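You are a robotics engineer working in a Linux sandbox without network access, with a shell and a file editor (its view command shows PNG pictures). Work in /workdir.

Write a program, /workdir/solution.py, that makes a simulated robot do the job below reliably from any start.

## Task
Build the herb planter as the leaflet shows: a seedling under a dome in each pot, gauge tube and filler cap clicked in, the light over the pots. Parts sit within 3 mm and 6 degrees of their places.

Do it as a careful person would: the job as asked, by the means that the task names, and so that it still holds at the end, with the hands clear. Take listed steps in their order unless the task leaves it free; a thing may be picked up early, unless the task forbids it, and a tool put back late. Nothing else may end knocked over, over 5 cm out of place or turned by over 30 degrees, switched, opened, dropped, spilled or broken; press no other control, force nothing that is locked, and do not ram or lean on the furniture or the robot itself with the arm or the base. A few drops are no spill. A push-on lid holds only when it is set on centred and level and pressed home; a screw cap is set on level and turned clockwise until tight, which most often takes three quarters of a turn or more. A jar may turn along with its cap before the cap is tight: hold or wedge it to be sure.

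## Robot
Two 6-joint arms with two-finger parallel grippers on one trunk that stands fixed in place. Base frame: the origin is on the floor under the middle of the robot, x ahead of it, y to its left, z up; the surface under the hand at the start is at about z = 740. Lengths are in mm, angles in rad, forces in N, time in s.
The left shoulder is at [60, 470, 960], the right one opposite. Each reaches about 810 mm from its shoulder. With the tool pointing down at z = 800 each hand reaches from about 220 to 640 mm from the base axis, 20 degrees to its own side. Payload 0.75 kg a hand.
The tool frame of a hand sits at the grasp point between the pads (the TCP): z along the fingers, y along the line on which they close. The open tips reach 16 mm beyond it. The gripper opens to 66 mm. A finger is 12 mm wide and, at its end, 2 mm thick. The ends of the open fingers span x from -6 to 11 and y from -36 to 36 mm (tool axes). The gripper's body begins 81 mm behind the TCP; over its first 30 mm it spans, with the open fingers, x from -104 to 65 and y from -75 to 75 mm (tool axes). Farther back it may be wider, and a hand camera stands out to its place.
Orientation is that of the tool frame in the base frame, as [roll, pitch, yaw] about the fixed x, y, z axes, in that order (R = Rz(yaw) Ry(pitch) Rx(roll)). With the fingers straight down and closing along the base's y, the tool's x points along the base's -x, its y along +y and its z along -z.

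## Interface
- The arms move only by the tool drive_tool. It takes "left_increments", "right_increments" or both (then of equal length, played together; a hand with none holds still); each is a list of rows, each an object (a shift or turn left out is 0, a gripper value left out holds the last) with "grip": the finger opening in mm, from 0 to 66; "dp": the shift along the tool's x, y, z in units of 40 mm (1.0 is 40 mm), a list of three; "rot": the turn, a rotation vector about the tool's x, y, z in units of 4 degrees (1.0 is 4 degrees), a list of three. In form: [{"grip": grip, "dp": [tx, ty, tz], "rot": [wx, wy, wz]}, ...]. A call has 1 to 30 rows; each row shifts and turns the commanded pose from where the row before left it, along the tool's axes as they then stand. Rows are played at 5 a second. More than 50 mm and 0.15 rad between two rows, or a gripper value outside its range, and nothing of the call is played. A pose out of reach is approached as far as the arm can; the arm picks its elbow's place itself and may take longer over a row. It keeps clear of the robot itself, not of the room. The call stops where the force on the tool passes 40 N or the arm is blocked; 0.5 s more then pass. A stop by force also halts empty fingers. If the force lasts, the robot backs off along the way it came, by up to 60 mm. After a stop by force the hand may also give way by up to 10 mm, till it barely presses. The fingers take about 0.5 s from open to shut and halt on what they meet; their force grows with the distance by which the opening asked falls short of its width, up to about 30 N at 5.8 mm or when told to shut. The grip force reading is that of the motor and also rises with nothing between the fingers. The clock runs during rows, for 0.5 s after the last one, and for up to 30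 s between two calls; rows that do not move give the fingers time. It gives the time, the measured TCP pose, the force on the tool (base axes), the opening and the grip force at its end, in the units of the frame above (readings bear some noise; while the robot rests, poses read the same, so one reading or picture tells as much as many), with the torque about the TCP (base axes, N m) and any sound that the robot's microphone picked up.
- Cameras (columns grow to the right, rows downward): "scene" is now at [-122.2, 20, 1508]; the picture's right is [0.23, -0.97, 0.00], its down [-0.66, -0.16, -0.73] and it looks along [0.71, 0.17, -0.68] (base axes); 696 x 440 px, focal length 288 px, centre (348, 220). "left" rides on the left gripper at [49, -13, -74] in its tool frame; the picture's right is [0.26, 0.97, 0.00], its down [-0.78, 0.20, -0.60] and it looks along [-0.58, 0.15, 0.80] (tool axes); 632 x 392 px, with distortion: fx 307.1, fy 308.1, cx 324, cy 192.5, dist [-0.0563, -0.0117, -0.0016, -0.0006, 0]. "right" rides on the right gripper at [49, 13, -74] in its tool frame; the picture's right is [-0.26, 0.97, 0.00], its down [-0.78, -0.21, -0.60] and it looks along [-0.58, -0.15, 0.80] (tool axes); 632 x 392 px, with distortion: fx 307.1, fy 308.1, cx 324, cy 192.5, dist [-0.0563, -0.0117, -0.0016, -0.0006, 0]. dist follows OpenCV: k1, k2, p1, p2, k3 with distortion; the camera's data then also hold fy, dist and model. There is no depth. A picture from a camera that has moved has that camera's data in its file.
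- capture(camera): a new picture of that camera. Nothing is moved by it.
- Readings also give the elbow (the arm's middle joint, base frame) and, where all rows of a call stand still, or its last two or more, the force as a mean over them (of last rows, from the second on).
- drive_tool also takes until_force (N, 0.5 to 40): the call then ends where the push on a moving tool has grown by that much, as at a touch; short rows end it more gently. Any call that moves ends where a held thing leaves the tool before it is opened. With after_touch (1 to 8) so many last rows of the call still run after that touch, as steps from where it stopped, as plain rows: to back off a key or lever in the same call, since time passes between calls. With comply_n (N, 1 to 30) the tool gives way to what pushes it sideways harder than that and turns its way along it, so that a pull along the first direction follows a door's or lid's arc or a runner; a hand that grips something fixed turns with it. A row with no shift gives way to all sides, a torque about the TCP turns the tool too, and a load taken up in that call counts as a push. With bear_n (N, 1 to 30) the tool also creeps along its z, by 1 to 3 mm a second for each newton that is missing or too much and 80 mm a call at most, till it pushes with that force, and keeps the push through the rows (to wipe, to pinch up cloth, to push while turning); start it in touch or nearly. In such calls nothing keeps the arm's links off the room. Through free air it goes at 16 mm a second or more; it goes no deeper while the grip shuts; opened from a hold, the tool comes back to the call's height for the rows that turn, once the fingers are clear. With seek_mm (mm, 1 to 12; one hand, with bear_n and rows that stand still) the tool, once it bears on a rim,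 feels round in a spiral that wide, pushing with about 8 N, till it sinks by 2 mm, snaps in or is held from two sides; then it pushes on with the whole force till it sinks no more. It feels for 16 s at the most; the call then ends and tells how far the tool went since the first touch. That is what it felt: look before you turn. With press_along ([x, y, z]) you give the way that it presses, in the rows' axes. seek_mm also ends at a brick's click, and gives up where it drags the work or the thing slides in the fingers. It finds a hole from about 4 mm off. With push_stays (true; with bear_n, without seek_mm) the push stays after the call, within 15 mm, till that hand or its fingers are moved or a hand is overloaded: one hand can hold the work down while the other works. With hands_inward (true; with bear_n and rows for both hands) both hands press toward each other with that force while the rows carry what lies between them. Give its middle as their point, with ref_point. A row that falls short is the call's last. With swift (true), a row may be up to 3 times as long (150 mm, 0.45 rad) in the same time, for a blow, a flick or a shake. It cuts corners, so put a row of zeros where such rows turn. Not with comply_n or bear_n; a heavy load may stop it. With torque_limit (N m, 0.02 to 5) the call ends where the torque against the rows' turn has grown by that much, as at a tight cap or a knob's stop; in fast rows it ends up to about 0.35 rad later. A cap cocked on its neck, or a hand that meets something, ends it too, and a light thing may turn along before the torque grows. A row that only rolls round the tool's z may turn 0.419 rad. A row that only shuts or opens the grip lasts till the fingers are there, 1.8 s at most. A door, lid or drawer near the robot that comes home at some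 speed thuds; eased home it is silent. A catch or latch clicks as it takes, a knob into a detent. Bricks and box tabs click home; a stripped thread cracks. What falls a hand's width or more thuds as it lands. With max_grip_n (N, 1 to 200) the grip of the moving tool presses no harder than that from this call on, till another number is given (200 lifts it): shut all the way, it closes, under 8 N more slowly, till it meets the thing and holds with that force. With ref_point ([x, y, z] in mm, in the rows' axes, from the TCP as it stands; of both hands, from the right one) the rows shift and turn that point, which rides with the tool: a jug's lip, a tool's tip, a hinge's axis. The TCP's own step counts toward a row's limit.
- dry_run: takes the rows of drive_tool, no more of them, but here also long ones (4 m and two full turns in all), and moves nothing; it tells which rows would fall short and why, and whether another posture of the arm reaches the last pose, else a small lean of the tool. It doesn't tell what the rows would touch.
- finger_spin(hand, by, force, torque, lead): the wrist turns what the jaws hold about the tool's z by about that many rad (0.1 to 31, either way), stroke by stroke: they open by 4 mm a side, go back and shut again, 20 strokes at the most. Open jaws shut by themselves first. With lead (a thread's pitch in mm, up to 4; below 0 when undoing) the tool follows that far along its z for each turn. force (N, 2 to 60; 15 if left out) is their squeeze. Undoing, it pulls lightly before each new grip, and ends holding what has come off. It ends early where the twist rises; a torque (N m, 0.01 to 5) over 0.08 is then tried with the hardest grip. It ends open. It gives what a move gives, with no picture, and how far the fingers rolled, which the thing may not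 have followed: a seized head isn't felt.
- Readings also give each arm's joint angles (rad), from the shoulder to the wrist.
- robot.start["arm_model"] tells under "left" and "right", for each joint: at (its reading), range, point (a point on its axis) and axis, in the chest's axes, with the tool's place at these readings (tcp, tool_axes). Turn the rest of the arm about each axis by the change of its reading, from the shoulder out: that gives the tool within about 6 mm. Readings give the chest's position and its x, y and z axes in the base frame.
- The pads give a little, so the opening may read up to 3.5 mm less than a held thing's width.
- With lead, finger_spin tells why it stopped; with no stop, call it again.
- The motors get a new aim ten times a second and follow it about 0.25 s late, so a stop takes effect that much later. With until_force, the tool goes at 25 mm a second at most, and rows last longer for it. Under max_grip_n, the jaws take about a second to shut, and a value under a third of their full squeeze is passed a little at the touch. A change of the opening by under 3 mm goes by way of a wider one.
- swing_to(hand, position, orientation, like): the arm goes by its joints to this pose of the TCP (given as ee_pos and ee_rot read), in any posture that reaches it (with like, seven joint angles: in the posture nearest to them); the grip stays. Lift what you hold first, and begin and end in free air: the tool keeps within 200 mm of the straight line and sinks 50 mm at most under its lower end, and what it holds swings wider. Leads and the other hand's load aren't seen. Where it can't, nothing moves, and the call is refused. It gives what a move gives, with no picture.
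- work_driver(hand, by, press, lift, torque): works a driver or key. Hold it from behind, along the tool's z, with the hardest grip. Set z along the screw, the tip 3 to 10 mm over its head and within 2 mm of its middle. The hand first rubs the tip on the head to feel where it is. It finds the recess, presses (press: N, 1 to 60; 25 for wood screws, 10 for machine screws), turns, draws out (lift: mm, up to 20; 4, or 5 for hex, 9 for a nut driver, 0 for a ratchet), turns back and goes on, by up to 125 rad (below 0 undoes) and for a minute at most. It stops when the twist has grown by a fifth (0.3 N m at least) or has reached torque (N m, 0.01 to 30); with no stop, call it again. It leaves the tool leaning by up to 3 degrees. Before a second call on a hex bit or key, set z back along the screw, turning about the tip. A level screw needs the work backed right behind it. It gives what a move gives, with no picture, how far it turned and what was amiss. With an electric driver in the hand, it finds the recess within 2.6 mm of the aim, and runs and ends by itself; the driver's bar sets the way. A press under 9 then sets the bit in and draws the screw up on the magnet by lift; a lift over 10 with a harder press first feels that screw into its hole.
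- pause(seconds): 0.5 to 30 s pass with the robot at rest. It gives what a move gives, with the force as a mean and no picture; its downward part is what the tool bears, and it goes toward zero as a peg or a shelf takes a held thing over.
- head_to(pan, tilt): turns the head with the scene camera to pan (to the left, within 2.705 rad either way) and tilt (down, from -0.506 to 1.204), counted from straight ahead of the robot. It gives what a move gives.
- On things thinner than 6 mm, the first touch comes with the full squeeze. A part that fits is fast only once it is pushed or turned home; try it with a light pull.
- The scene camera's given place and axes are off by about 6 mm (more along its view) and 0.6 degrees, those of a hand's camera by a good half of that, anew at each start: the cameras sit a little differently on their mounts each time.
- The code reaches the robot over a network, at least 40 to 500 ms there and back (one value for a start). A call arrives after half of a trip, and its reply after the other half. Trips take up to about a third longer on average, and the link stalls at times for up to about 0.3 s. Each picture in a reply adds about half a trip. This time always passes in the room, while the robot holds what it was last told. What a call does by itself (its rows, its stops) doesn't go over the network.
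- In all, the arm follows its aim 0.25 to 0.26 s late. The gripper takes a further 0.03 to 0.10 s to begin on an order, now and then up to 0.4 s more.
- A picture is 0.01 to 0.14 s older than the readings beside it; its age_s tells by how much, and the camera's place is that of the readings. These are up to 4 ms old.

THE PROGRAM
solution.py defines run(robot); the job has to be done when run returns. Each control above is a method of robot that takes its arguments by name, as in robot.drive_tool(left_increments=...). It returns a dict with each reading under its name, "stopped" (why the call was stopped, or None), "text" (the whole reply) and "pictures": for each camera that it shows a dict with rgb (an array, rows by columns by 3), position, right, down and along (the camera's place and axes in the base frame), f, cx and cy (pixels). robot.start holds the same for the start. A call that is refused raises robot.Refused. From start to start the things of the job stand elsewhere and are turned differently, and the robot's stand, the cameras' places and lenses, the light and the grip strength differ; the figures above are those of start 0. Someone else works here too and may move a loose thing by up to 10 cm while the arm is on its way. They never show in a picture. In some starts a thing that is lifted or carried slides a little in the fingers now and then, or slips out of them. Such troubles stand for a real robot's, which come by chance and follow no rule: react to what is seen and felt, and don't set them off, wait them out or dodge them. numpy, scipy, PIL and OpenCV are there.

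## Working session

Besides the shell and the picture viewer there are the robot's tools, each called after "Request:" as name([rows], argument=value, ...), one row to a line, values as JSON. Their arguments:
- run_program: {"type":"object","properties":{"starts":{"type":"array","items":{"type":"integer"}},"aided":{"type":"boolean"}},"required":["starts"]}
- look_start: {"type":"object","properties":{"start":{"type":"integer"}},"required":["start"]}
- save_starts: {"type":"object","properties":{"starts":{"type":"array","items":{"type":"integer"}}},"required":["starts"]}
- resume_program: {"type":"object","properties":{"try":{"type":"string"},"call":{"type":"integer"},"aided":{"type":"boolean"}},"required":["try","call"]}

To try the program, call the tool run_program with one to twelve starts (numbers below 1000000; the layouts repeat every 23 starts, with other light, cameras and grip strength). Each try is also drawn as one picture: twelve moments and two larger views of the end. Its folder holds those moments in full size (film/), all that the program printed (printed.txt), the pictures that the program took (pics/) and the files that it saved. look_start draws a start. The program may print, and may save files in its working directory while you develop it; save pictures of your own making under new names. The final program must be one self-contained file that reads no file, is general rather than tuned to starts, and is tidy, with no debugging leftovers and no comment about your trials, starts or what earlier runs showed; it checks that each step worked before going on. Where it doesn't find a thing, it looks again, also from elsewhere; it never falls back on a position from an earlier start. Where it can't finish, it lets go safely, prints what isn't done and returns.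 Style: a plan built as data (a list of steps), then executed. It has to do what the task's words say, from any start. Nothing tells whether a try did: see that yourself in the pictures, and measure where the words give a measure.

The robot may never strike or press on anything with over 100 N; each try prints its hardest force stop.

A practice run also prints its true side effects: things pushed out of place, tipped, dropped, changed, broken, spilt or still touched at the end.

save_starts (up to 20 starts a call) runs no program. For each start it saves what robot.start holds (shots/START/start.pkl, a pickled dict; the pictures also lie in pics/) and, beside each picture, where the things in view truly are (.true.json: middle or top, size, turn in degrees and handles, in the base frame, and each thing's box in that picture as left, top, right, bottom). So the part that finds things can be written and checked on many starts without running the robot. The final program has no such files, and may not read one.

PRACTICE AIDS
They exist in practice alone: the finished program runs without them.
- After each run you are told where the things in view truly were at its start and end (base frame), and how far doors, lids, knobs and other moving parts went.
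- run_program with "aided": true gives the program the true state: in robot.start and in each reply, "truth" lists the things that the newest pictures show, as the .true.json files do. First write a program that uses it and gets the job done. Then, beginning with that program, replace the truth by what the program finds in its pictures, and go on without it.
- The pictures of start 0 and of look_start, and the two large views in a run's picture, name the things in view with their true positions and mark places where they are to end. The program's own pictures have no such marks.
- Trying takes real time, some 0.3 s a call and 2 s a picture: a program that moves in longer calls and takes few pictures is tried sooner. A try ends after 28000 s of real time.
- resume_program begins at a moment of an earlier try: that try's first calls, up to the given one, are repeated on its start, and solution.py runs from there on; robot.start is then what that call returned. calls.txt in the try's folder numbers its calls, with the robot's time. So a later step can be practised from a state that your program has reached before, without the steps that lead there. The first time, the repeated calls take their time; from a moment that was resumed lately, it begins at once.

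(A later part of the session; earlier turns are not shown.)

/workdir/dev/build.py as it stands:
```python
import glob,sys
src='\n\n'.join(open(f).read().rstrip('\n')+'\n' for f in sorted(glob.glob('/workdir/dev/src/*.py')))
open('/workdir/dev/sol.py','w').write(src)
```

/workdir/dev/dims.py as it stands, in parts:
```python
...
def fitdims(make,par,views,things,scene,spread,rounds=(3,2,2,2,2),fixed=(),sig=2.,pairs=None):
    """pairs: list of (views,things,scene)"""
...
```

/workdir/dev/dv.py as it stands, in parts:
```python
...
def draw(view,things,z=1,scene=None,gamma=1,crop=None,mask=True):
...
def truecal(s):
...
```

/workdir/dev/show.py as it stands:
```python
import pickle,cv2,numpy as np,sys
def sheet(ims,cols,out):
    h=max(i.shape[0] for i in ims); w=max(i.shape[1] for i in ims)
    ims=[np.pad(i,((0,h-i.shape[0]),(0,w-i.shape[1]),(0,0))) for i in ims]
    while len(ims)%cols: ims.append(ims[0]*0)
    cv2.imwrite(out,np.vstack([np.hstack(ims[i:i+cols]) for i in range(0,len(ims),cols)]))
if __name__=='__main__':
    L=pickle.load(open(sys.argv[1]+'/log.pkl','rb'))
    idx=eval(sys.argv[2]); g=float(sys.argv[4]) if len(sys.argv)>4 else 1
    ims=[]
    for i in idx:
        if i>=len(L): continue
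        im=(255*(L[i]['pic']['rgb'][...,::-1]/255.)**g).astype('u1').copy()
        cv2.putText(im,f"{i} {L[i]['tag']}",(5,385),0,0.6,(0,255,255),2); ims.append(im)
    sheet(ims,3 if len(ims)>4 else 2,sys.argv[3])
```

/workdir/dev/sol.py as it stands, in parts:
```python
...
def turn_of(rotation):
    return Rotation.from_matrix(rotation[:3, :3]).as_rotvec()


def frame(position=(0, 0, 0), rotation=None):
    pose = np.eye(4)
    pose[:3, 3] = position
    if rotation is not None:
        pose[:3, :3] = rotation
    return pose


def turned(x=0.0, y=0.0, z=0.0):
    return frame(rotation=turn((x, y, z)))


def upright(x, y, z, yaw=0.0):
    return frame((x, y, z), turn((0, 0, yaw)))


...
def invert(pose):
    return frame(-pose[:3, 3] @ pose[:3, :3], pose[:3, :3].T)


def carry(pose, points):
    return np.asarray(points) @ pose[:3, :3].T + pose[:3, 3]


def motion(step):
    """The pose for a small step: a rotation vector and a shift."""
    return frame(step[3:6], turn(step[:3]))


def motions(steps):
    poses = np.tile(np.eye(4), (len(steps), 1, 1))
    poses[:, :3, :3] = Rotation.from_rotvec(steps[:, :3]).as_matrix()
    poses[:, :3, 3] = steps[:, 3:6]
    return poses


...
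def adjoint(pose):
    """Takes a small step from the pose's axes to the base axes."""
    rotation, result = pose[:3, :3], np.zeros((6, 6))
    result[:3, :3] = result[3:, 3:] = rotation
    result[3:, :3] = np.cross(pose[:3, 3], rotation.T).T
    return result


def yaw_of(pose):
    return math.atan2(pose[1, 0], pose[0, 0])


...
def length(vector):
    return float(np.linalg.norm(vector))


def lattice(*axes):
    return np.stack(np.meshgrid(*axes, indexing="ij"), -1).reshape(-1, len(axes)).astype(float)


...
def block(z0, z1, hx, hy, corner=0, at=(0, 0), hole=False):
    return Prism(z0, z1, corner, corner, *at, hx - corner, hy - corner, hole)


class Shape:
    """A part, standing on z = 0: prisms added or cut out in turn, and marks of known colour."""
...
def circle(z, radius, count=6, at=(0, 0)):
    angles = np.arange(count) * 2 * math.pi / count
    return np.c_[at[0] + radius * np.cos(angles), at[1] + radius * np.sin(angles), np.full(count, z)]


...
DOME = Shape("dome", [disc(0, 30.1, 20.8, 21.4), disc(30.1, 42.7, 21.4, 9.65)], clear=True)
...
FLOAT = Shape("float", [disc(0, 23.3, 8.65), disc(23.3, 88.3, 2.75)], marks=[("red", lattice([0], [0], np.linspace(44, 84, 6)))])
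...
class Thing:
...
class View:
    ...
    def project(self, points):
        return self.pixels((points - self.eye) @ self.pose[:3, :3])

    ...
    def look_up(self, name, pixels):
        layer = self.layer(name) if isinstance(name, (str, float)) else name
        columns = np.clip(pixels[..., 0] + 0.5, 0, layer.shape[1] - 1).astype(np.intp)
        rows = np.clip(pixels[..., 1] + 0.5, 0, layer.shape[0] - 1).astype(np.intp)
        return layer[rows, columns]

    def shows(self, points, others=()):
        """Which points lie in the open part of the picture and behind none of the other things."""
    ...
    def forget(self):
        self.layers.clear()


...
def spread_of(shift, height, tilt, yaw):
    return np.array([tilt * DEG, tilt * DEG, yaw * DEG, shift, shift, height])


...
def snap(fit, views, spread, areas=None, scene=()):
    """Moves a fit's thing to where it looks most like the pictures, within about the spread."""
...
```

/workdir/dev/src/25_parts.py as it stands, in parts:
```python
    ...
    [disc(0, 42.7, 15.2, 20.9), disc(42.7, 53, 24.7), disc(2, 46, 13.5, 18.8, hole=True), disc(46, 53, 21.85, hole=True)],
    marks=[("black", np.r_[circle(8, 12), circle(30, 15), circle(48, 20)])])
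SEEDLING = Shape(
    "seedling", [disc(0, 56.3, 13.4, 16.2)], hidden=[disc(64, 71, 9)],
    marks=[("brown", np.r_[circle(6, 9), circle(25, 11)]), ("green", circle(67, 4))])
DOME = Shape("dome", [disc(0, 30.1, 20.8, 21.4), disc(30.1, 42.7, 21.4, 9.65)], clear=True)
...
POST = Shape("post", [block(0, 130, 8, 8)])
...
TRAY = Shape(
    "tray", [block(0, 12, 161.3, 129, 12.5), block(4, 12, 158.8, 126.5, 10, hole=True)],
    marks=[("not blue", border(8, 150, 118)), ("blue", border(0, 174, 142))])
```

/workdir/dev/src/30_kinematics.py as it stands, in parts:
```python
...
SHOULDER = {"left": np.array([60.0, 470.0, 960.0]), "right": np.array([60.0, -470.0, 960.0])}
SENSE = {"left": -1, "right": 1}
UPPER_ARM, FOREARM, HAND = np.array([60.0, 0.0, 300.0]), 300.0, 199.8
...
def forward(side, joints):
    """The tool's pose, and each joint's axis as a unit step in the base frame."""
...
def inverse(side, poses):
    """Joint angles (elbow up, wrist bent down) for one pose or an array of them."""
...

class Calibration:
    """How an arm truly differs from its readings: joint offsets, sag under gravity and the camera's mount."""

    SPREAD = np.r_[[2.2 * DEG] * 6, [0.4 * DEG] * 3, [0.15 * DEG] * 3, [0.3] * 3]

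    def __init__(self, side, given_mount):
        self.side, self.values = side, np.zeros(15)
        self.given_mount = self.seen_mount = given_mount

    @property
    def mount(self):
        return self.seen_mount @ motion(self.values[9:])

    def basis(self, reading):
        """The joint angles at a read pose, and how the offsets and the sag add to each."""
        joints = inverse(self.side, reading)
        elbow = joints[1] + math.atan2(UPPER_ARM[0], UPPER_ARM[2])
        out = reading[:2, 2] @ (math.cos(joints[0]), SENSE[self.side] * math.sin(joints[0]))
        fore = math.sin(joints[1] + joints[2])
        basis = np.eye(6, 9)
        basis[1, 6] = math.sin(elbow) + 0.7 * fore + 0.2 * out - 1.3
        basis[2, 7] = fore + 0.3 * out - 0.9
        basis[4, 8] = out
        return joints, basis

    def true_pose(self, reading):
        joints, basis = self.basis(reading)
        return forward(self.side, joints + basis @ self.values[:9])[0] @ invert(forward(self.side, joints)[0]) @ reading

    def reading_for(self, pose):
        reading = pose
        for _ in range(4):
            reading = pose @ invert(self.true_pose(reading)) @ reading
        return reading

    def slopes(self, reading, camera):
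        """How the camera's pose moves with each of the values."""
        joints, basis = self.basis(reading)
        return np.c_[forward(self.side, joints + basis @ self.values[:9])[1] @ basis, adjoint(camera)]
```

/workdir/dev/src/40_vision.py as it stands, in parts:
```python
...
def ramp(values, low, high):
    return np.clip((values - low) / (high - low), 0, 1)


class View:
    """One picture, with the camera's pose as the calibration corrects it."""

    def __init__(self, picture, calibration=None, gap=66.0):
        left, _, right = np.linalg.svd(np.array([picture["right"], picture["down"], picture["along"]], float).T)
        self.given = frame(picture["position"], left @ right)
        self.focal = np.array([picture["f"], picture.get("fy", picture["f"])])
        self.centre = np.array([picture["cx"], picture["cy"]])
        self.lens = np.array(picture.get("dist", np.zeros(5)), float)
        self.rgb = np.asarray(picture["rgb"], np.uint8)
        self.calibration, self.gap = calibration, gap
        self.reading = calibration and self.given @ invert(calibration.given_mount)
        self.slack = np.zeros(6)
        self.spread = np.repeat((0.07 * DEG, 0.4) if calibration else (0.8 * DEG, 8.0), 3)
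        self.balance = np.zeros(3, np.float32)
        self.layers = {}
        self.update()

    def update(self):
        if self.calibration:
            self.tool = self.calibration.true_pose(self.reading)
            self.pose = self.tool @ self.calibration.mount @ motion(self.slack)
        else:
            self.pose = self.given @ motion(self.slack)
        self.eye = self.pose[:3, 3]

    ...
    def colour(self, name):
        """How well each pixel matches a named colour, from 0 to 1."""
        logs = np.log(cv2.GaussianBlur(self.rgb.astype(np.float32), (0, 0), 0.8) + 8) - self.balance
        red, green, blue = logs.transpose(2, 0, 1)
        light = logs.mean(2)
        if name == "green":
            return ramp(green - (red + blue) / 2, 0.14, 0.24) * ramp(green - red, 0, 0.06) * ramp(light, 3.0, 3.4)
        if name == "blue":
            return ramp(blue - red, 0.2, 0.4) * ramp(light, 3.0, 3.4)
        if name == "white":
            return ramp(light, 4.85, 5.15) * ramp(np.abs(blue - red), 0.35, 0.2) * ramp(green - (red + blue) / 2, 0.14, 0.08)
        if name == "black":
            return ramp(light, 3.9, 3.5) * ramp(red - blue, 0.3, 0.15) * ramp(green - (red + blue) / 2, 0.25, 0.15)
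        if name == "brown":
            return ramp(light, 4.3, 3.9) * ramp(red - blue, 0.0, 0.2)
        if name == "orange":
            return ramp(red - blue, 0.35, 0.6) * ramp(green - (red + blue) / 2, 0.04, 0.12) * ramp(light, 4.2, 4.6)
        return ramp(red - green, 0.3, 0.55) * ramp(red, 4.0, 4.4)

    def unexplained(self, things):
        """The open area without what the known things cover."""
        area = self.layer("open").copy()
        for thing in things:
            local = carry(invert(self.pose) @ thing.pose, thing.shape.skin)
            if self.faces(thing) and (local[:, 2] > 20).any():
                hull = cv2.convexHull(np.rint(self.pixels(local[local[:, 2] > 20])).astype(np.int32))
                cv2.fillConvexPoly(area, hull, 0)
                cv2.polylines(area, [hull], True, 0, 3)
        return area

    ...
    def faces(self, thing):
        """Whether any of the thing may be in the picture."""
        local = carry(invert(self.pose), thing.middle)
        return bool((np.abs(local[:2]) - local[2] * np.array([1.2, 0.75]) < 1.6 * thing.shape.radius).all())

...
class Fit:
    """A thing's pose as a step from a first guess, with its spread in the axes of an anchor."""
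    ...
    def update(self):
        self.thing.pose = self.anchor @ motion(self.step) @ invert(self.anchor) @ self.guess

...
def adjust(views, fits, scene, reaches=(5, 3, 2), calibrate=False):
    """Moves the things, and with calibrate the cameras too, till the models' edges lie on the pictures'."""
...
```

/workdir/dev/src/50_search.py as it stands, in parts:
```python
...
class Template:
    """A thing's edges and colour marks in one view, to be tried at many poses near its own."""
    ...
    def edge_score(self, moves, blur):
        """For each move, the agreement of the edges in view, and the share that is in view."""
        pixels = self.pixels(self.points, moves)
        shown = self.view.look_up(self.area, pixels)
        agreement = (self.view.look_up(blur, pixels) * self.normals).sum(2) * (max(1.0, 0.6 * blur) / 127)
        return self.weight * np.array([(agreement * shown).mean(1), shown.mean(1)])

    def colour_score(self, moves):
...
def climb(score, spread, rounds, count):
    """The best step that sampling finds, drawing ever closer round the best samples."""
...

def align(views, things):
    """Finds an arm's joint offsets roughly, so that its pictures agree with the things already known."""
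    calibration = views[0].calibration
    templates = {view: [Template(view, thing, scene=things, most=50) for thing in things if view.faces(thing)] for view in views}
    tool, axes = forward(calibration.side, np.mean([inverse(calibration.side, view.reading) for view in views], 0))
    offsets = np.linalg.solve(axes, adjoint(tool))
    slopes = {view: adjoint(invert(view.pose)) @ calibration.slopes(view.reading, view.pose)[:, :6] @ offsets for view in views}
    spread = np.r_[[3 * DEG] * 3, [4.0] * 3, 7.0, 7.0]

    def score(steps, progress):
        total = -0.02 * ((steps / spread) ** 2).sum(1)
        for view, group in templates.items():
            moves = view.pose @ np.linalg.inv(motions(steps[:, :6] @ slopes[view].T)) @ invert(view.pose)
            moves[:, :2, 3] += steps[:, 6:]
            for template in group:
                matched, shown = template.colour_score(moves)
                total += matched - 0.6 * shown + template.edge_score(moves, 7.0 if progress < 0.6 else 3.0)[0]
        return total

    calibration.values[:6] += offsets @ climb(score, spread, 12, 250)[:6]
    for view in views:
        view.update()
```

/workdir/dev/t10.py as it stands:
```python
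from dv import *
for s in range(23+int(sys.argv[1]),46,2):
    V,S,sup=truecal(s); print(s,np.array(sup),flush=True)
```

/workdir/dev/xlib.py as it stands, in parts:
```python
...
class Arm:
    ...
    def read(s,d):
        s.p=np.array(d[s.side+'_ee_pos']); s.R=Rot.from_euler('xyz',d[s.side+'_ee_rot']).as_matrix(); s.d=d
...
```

```bash
cd /workdir/dev
python - <<'E'
s=open('src/30_kinematics.py').read()
a=s.index('class Calibration:')
s=s[:a]+'''class Calibration:
    """How an arm truly differs from its readings: joint offsets, sag, and how it and its camera are mounted."""

    SPREAD = np.r_[np.array([1.2, 0.5, 0.5, 2.5, 2.5, 2.5, 0.3, 0.4, 0.2]) * DEG,
                   [0.35 * DEG] * 3, 5.0, 3.0, 2.0, [0.15 * DEG] * 3, [0.3] * 3]

    def __init__(self, side, given_mount):
        self.side, self.values, self.stand = side, np.zeros(len(self.SPREAD)), frame(SHOULDER[side])
        self.given_mount = self.seen_mount = given_mount

    @property
    def mount(self):
        return self.seen_mount @ motion(self.values[15:])

    def basis(self, reading):
        """The joint angles at a read pose, and how the offsets and the sag add to each."""
        joints = inverse(self.side, reading)
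        elbow = joints[1] + math.atan2(UPPER_ARM[0], UPPER_ARM[2])
        out = reading[:2, 2] @ (math.cos(joints[0]), SENSE[self.side] * math.sin(joints[0]))
        fore = math.sin(joints[1] + joints[2])
        basis = np.eye(6, 9)
        basis[1, 6] = math.sin(elbow) + 0.7 * fore + 0.2 * out - 1.3
        basis[2, 7] = fore + 0.3 * out - 0.9
        basis[4, 8] = out
        return joints, basis

    def true_pose(self, reading):
        joints, basis = self.basis(reading)
        bent = forward(self.side, joints + basis @ self.values[:9])[0] @ invert(forward(self.side, joints)[0])
        return self.stand @ motion(self.values[9:15]) @ invert(self.stand) @ bent @ reading

    def reading_for(self, pose):
        reading = pose
        for _ in range(4):
            reading = pose @ invert(self.true_pose(reading)) @ reading
        return reading

    def slopes(self, reading, camera):
        """How the camera's pose moves with each of the values."""
        joints, basis = self.basis(reading)
        return np.c_[forward(self.side, joints + basis @ self.values[:9])[1] @ basis, adjoint(self.stand), adjoint(camera)]
'''
open('src/30_kinematics.py','w').write(s)
s=open('src/50_search.py').read()
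a=s.index('def align(')
s=s[:a]+'''def align(views, things):
    """Finds an arm's errors roughly, so that its pictures agree with the things already known."""
    calibration = views[0].calibration
    templates = {view: [Template(view, thing, scene=things, most=50) for thing in things if view.faces(thing)] for view in views}
    slopes = {view: calibration.slopes(view.reading, view.pose) * Calibration.SPREAD for view in views}
    # The errors turn the hand by degrees, but shift its fingertips by millimetres only.
    shifts = np.vstack([(adjoint(invert(view.tool)) @ slopes[view])[3:] for view in views]) / (5.0 * math.sqrt(len(views)))
    root = np.linalg.cholesky(np.linalg.inv(np.eye(shifts.shape[1]) + shifts.T @ shifts))
    slopes = {view: adjoint(invert(view.pose)) @ slopes[view] @ root for view in views}
    modes = np.linalg.svd(np.vstack([np.repeat((300, 1), 3)[:, None] * own for own in slopes.values()]))[2][:4].T
    spread = np.r_[[1.4] * 4, 8.0, 8.0]

    def score(steps, progress):
        total = -0.02 * ((steps / spread) ** 2).sum(1)
        for view, group in templates.items():
            moves = view.pose @ np.linalg.inv(motions(steps[:, :4] @ (slopes[view] @ modes).T)) @ invert(view.pose)
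            moves[:, :2, 3] += steps[:, 4:]
            for template in group:
                matched, shown = template.colour_score(moves)
                total += matched - 0.6 * shown + template.edge_score(moves, 7.0 if progress < 0.6 else 3.0)[0]
        return total

    best = climb(score, spread, 12, 250)
    calibration.values += Calibration.SPREAD * (root @ modes @ best[:4])
    calibration.values[12:14] -= best[4:]
    for view in views:
        view.update()
'''
open('src/50_search.py','w').write(s)
s=open('src/40_vision.py').read()
s=s.replace("        self.balance = np.zeros(3, np.float32)\n","        self.balance = balance_of(self.rgb, balance)\n")
s=s.replace("def __init__(self, picture, calibration=None, gap=66.0):","def __init__(self, picture, calibration=None, gap=66.0, balance=0.0):")
s=s.replace('''class View:''','''def balance_of(rgb, otherwise):
    """A picture's exposure and colour cast, going by the blue of the table."""
    logs = np.log(rgb[::3, ::3].reshape(-1, 3).astype(np.float32) + 8)
    red, green, blue = logs.T
    table = logs[(blue - red > 0.3) & (np.abs(green - (red + blue) / 2) < 0.12) & (green > 4.1)]
    return np.median(table, 0) - np.float32([4.35, 4.61, 4.83]) if len(table) > 600 else otherwise


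class View:''')
open('src/40_vision.py','w').write(s)
E
rm /tmp/tc*.pkl; python t10.py 0 > /tmp/o0 & sleep 1; python t10.py 1 > /tmp/o1; wait; sort -n /tmp/o0 /tmp/o1
```

```text
23 [0.77 0.88 0.63 0.93 0.84 0.74 0.91 0.86 0.73 0.92 0.83 0.71 0.94 0.78 0.89 0.91]
24 [0.84 0.89 0.76 0.93 0.82 0.75 0.95 0.86 0.79 0.97 0.92 0.74 0.94 0.85 0.92 0.94]
25 [0.81 0.89 0.69 0.91 0.88 0.8  0.97 0.89 0.72 0.96 0.9  0.74 0.95 0.89 0.91 0.91]
26 [0.8  0.87 0.73 0.94 0.82 0.76 0.94 0.8  0.74 0.94 0.89 0.72 0.95 0.88 0.87 0.92]
27 [0.82 0.89 0.69 0.92 0.81 0.69 0.91 0.88 0.79 0.94 0.8  0.69 0.96 0.83 0.9  0.92]
28 [0.85 0.82 0.74 0.88 0.83 0.69 0.95 0.84 0.71 0.94 0.82 0.71 0.93 0.88 0.92 0.9 ]
29 [0.77 0.9  0.65 0.89 0.84 0.59 0.91 0.78 0.67 0.92 0.77 0.71 0.93 0.86 0.9  0.9 ]
30 [0.82 0.87 0.77 0.9  0.81 0.78 0.95 0.92 0.72 0.92 0.93 0.79 0.93 0.89 0.93 0.92]
31 [0.83 0.86 0.73 0.9  0.8  0.65 0.96 0.9  0.65 0.95 0.88 0.71 0.91 0.85 0.89 0.89]
32 [0.83 0.9  0.73 0.89 0.91 0.77 0.92 0.8  0.75 0.89 0.83 0.73 0.96 0.85 0.91 0.9 ]
33 [0.79 0.89 0.71 0.87 0.86 0.7  0.93 0.84 0.74 0.89 0.78 0.68 0.94 0.77 0.88 0.9 ]
34 [0.81 0.84 0.76 0.88 0.88 0.7  0.97 0.89 0.74 0.95 0.93 0.73 0.97 0.9  0.9  0.87]
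35 [0.87 0.88 0.79 0.93 0.83 0.76 0.93 0.85 0.8  0.95 0.93 0.79 0.97 0.93 0.92 0.91]
36 [0.82 0.87 0.71 0.9  0.89 0.75 0.9  0.87 0.66 0.94 0.87 0.74 0.97 0.85 0.91 0.89]
37 [0.82 0.86 0.69 0.92 0.83 0.74 0.95 0.91 0.79 0.93 0.83 0.77 0.9  0.91 0.9  0.93]
38 [0.75 0.85 0.63 0.93 0.79 0.67 0.9  0.85 0.67 0.86 0.88 0.7  0.87 0.8  0.85 0.9 ]
39 [0.86 0.72 0.71 0.91 0.92 0.7  0.96 0.81 0.73 0.95 0.86 0.75 0.9  0.89 0.91 0.86]
40 [0.8  0.88 0.73 0.9  0.84 0.72 0.9  0.76 0.7  0.94 0.81 0.67 0.96 0.79 0.88 0.91]
41 [0.81 0.91 0.82 0.97 0.92 0.8  0.93 0.91 0.71 0.96 0.92 0.69 0.92 0.87 0.93 0.96]
42 [0.81 0.89 0.75 0.93 0.89 0.74 0.95 0.86 0.74 0.97 0.83 0.73 0.97 0.9  0.91 0.92]
43 [0.8  0.87 0.77 0.96 0.83 0.74 0.97 0.9  0.78 0.96 0.92 0.8  0.96 0.85 0.93 0.91]
44 [0.85 0.89 0.76 0.9  0.84 0.69 0.96 0.85 0.71 0.91 0.89 0.72 0.96 0.89 0.91 0.91]
45 [0.82 0.87 0.7  0.93 0.85 0.75 0.97 0.81 0.69 0.96 0.85 0.66 0.96 0.84 0.87 0.88]
```

```bash
cd /workdir/dev; cat > t16.py <<'E'
from dv import *
import collections
St=collections.defaultdict(list)
for s in range(23,46):
    V,S,sup=truecal(s)
    for v in V:
        logs=np.log(cv2.GaussianBlur(v.rgb.astype('f4'),(0,0),.8)+8)-v.balance; k='S' if not v.calibration else 'H'
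        St['balance',k].append([[np.mean(v.balance),np.ndim(v.balance),0]])
        for t in S:
            if not v.faces(t) or (k=='H' and length(t.middle-v.eye)>450): continue
            marks=t.shape.marks or [('post',lattice([0],[0],np.linspace(20,120,6)))] if t.shape is not DOME else [('dome',circle(20,8))]
            for c,p in marks:
                P=carry(t.pose,p); ok=v.shows(P,[o for o in S if o is not t]); 
                r,g,b=v.look_up(logs,v.project(P[ok])).T
                St[t.shape.name+' '+c,k].append(np.c_[(r+g+b)/3,b-r,g-(r+b)/2])
        fl=[t for t in S if t.shape is FLOAT][0]
        P=fl.pose[:3,3]+lattice((-20,-150,-230),(40,90,150),[0]); ok=v.shows(P,S); r,g,b=v.look_up(logs,v.project(P[ok])).T; St['tray',k].append(np.c_[(r+g+b)/3,b-r,g-(r+b)/2])
        P=lattice((330,400),(-140,180,220,-520),[740]); ok=v.shows(P,S); r,g,b=v.look_up(logs,v.project(P[ok])).T; St['table',k].append(np.c_[(r+g+b)/3,b-r,g-(r+b)/2])
        v.forget()
for k in sorted(St):
    a=np.vstack(St[k]); print(f'{k[0]:18s}',k[1],len(a),*[np.percentile(a[:,i],(2,10,50,90,98)) for i in range(3)])
E
python t16.py
```

```text
balance            H 414 [0.01 0.09 0.21 0.34 0.44] [1. 1. 1. 1. 1.] [0. 0. 0. 0. 0.]
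balance            S 23 [-0.13 -0.11 -0.07  0.03  0.08] [1. 1. 1. 1. 1.] [0. 0. 0. 0. 0.]
deck not white     H 955 [3.27 3.84 4.65 4.85 4.92] [-0.04 -0.02  0.02  0.33  0.46] [-0.01 -0.    0.    0.02  0.02]
deck not white     S 276 [2.83 3.54 4.31 4.62 4.69] [-0.28 -0.15 -0.11  0.12  0.36] [-0.02 -0.    0.01  0.02  0.04]
deck white         H 1974 [4.73 4.96 5.19 5.29 5.32] [-0.1  -0.04  0.03  0.09  0.13] [-0.01 -0.    0.01  0.02  0.03]
deck white         S 598 [5.31 5.37 5.43 5.48 5.52] [-0.25 -0.17 -0.12 -0.1  -0.09] [0.   0.01 0.02 0.02 0.03]
dome dome          H 2085 [4.72 4.78 4.91 5.04 5.21] [-0.07 -0.03  0.05  0.15  0.21] [0.02 0.03 0.04 0.05 0.06]
dome dome          S 547 [4.74 4.79 4.9  5.02 5.25] [-0.04  0.03  0.1   0.18  0.21] [0.02 0.03 0.05 0.06 0.08]
float red          H 487 [3.44 3.58 3.95 4.42 4.54] [-1.67 -1.57 -1.31 -1.01 -0.83] [-0.73 -0.66 -0.56 -0.45 -0.36]
float red          S 138 [3.99 4.13 4.31 4.57 4.7 ] [-0.88 -0.62 -0.38 -0.16 -0.05] [-0.51 -0.43 -0.34 -0.24 -0.17]
post post          H 296 [3.98 4.27 4.54 4.87 5.09] [-0.02 -0.    0.05  0.11  0.19] [-0.01 -0.    0.01  0.02  0.02]
post post          S 138 [4.51 4.56 4.67 4.97 5.07] [-0.19 -0.13 -0.06 -0.02  0.01] [-0.    0.    0.01  0.02  0.03]
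pot black          H 7472 [1.91 2.03 2.51 3.59 4.01] [-0.22 -0.14  0.01  0.2   0.34] [-0.08 -0.04 -0.01  0.04  0.07]
pot black          S 1654 [2.2  2.33 2.63 3.27 3.49] [-0.11 -0.04  0.11  0.39  0.58] [-0.1  -0.06 -0.01  0.03  0.09]
seedling brown     H 4342 [2.09 2.23 2.7  3.55 4.73] [-0.84 -0.72 -0.4  -0.09  0.03] [-0.13 -0.09 -0.04  0.03  0.46]
seedling brown     S 1090 [2.36 2.45 2.71 3.12 3.52] [-0.7  -0.58 -0.16  0.3   0.53] [-0.19 -0.14 -0.08 -0.    0.11]
seedling green     H 2019 [4.02 4.33 4.68 4.88 4.98] [-0.51 -0.46 -0.36 -0.23 -0.16] [0.31 0.36 0.47 0.58 0.64]
seedling green     S 552 [4.18 4.48 4.75 4.92 5.02] [-0.4  -0.33 -0.2  -0.    0.08] [0.26 0.3  0.37 0.44 0.47]
table              H 747 [3.58 4.22 4.67 4.89 5.06] [-0.49 -0.01  0.37  0.54  0.6 ] [-0.01  0.    0.02  0.03  0.07]
table              S 150 [3.8  4.33 4.68 4.87 5.05] [-0.46  0.    0.41  0.58  0.64] [-0.01  0.    0.02  0.03  0.06]
tray               H 1012 [4.1  4.52 4.91 5.01 5.07] [-0.12 -0.09  0.02  0.12  0.16] [-0.    0.    0.01  0.02  0.05]
tray               S 191 [4.38 4.63 4.97 5.05 5.27] [0.02 0.08 0.11 0.14 0.17] [-0.01  0.    0.01  0.02  0.06]
trough green       H 6534 [2.48 3.46 4.21 4.68 4.85] [-0.32 -0.24 -0.12  0.07  0.21] [0.19 0.26 0.36 0.43 0.51]
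trough green       S 1058 [2.9  3.64 4.34 4.7  4.85] [-0.31 -0.24 -0.16  0.    0.12] [0.25 0.3  0.36 0.45 0.5 ]
```

```bash
cd /workdir/dev; cat > t17.py <<'E'
from dims import *
from scipy.optimize import least_squares
V,S,sup=truecal(23); v=V[0]
uv=np.array([(304,176),(424,178),(303,85),(431,88)])
def P(p):
    x,y,yaw,lean,W,H=p; T=upright(x,y,740,yaw)@turned(y=lean); return T,carry(T,np.array([(0,W,0),(0,-W,0),(0,W,H),(0,-W,H)]))
o=least_squares(lambda p:(v.project(P(p)[1])-uv).ravel(),[680,50,0,.3,200,280]); print(o.x,o.cost)
t=Thing(None,P(o.x)[0])
make=lambda W,H:Shape('leaflet',[block(0,H,.4,W)])
t.shape=make(*o.x[4:])
par=fitdims(make,dict(W=o.x[4],H=o.x[5]),V,[t],S,spread_of(10,2,3,3),rounds=(12,8,6,4,3,2,2),sig=20)
print(t.pose,turn_of(t.pose)/DEG)
sheet([draw(V[i],[t],1,gamma=.8) for i in (0,1,3,6,8,13)],3,'/tmp/a.png')
E
python t17.py
```

```text
[724.5  -59.13  -0.04   0.62 213.75 301.42] 0.33063603536639263
leaflet W=210.76(0.08) H=301.28(0.35) support 1.00
[[  0.86   0.05   0.5  718.44]
 [ -0.04   1.    -0.02 -55.4 ]
 [ -0.5    0.     0.86 744.75]
 [  0.     0.     0.     1.  ]] [ 0.72 30.19 -2.59]
```

View /tmp/a.png

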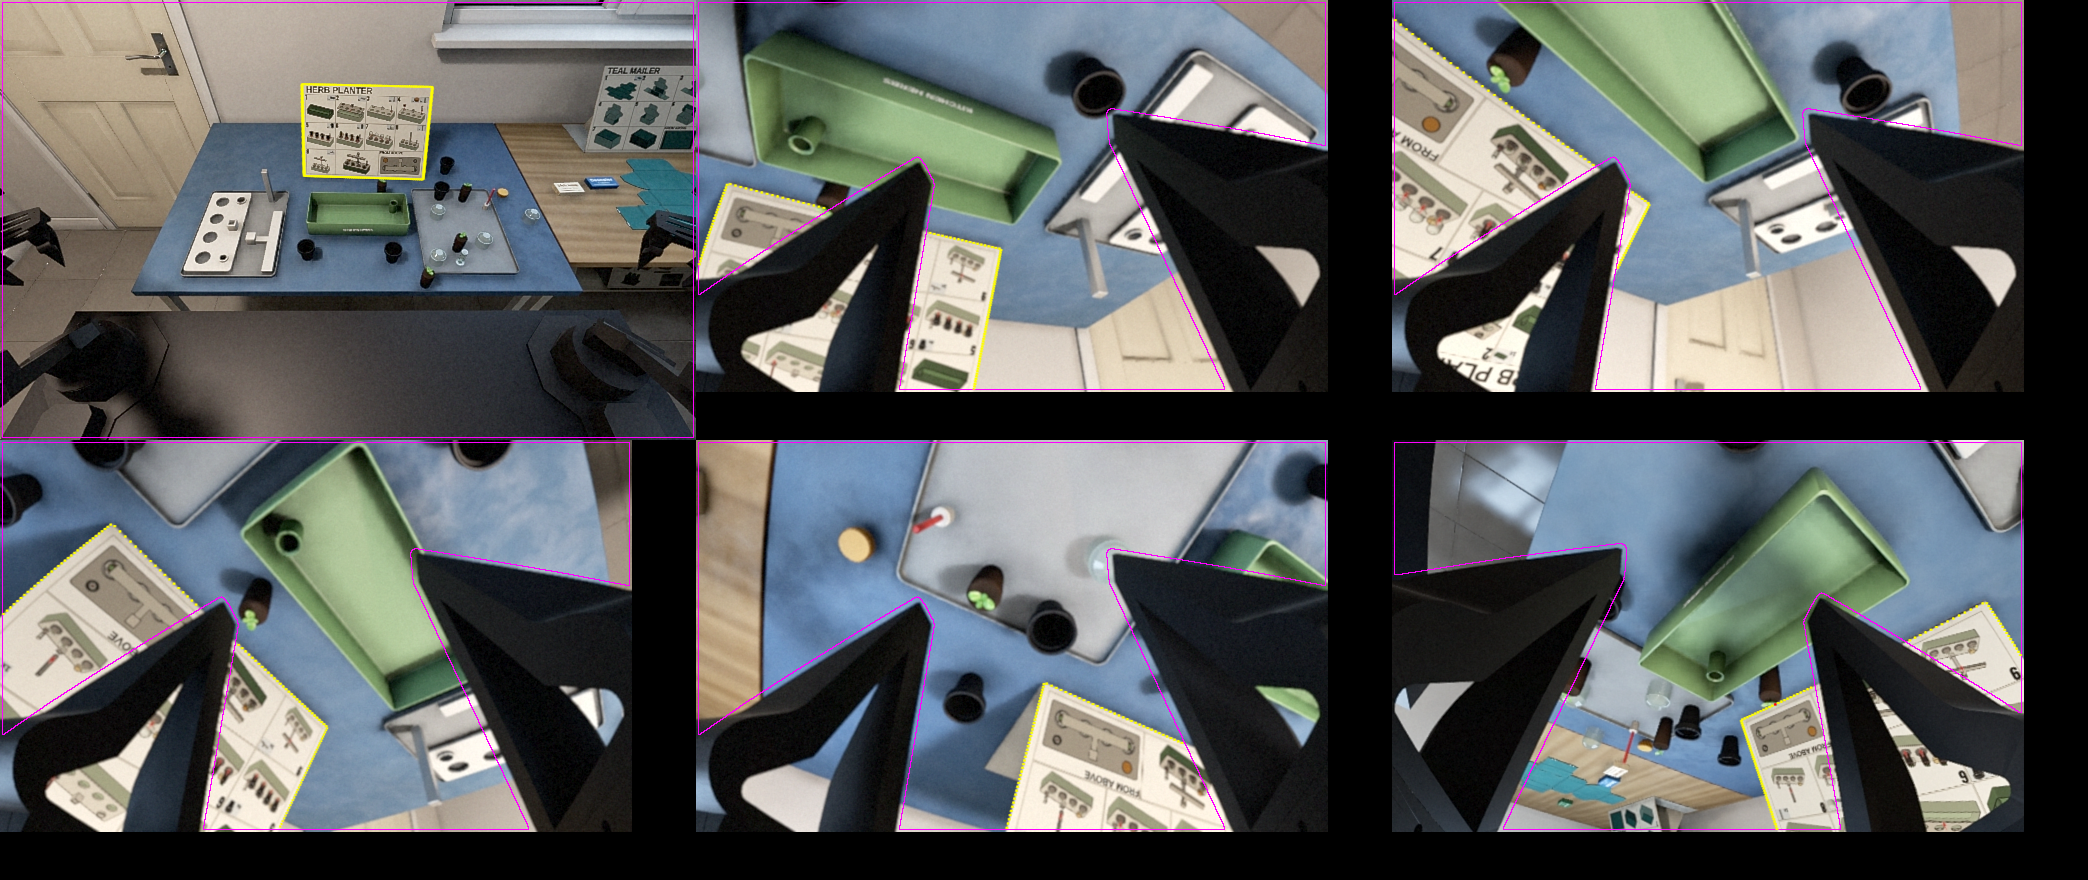

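```bash
cd /workdir/dev; python - <<'E'
s=open('src/25_parts.py').read()
s+='''LEAFLET = Shape(
    "leaflet", [block(0, 301, 0.4, 210.8)], hidden=[block(0, 296, 25, 205, at=(25, 0))],
    marks=[("not blue", lattice([0], np.linspace(-195, 195, 7), (15, 150))), ("white", lattice([0], np.linspace(20, -195, 6), [280])),
           ("blue", np.r_[lattice([0], (-230, 230), (15, 50, 90)), lattice([-20], np.linspace(-195, 195, 6), [-14])])])
'''
s=s.replace('("black", np.r_[circle(8, 12)','("dark", np.r_[circle(8, 12)').replace('[("brown", np.r_','[("dark", np.r_')
open('src/25_parts.py','w').write(s)
s=open('src/40_vision.py').read()
a=s.index('        if name == "green":'); b=s.index('    def unexplained')
s=s[:a]+'''        tint, cool = green - (red + blue) / 2, blue - red
        plain = ramp(np.abs(cool), 0.4, 0.25) * ramp(tint, 0.16, 0.1)
        return {
            "green": lambda: ramp(tint, 0.14, 0.24) * ramp(green - red, 0, 0.06) * ramp(light, 2.8, 3.2),
            "blue": lambda: ramp(cool, 0.2, 0.35) * ramp(light, 3.0, 3.4) * ramp(tint, 0.2, 0.12),
            "white": lambda: plain * ramp(light, 4.9, 5.2),
            "pale": lambda: plain * ramp(light, 4.0, 4.4),
            "dark": lambda: ramp(light, 3.9, 3.4) * ramp(tint, 0.25, 0.15),
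            "orange": lambda: ramp(-cool, 0.45, 0.7) * ramp(tint, 0.04, 0.12) * ramp(light, 4.1, 4.5),
            "red": lambda: ramp(red - green, 0.3, 0.55) * ramp(red, 3.9, 4.3),
        }[name]()

'''+s[b:]
open('src/40_vision.py','w').write(s)
E
cat > t18.py <<'E'
from dims import *
for s in (23,25,26,30,37,42,45):
    V,S,sup=truecal(s)
    fl=[t for t in S if t.shape is FLOAT][0].pose; po=[t for t in S if t.shape is POST][0].pose
    for g in (upright(fl[0,3]-80,fl[1,3]+100,740),upright(po[0,3]-125,po[1,3]+85,740,yaw_of(po)+np.pi/2)):
        t=Thing(TRAY,g); f=Fit(t,spread_of(30,.1,.02,8)); sc=snap(f,V,spread_of(25,0,0,6),scene=S); adjust(V,[f],S,(6,4,3))
        make=lambda hx,hy,H,c,w:Shape('tray',[block(0,H,hx,hy,c),block(4,H,hx-w,hy-w,c-w,hole=True)])
        print(s,round(sc,2),t.pose[:3,3],round(yaw_of(t.pose)/DEG,1),end=' ')
        fitdims(make,dict(hx=161.3,hy=129,H=12,c=12.5,w=2.5),V,[t],S,spread_of(10,.1,.02,3),rounds=(4,3,2,2),sig=4)
E
python t18.py
```

```text
23 1.55 [ 490.34 -341.98  740.06] -0.5 tray hx=161.70(0.07) hy=128.29(0.06) H=11.53(0.11) c=12.13(0.61) w=1.15(0.07) support 0.78
23 1.63 [479.   325.34 740.  ] -0.3 tray hx=162.32(0.07) hy=128.75(0.05) H=12.87(0.14) c=12.39(0.42) w=3.11(0.06) support 0.73
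25 1.64 [ 436.45 -288.94  740.06] 0.0 tray hx=161.30(0.06) hy=128.37(0.05) H=11.42(0.10) c=12.34(0.38) w=0.78(0.06) support 0.81
25 1.63 [443.76 388.12 740.01] 0.6 tray hx=162.31(0.08) hy=129.76(0.07) H=11.08(0.15) c=13.25(0.55) w=3.23(0.07) support 0.71
26 1.51 [ 483.99 -338.97  740.05] 0.0 tray hx=162.60(0.07) hy=128.57(0.05) H=11.40(0.12) c=13.52(0.44) w=2.00(0.06) support 0.72
26 1.58 [526.4  373.44 740.02] -11.1 tray hx=161.24(0.09) hy=128.44(0.07) H=11.80(0.13) c=11.60(0.51) w=1.09(0.08) support 0.73
30 1.6 [ 436.56 -289.24  740.05] 0.0 tray hx=161.42(0.05) hy=128.23(0.05) H=11.63(0.10) c=12.42(0.37) w=0.35(0.05) support 0.81
30 1.61 [471.   397.4  740.04] -5.9 tray hx=162.07(0.07) hy=128.78(0.06) H=13.28(0.13) c=11.94(0.48) w=3.60(0.06) support 0.80
37 1.57 [ 436.24 -188.87  740.07] 0.1 tray hx=161.57(0.05) hy=128.31(0.04) H=11.74(0.11) c=11.84(0.42) w=1.37(0.06) support 0.75
37 1.59 [464.97 519.23 740.01] 10.7 tray hx=162.12(0.10) hy=128.36(0.09) H=11.84(0.17) c=11.68(0.52) w=2.81(0.09) support 0.71
42 1.62 [ 481.53 -249.94  740.  ] -0.8 tray hx=161.44(0.06) hy=129.03(0.05) H=11.30(0.10) c=12.72(0.37) w=1.33(0.06) support 0.80
42 1.56 [491.46 403.04 740.03] -3.6 tray hx=161.80(0.09) hy=128.43(0.07) H=12.64(0.16) c=12.74(0.50) w=1.88(0.08) support 0.70
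45 1.6 [ 484.01 -338.84  740.03] 0.0 tray hx=162.62(0.07) hy=128.54(0.05) H=11.33(0.11) c=12.67(0.44) w=2.21(0.06) support 0.76
45 1.42 [477.11 339.27 740.02] 4.7 tray hx=162.34(0.08) hy=129.99(0.06) H=12.86(0.15) c=13.26(0.50) w=2.79(0.07) support 0.77
```

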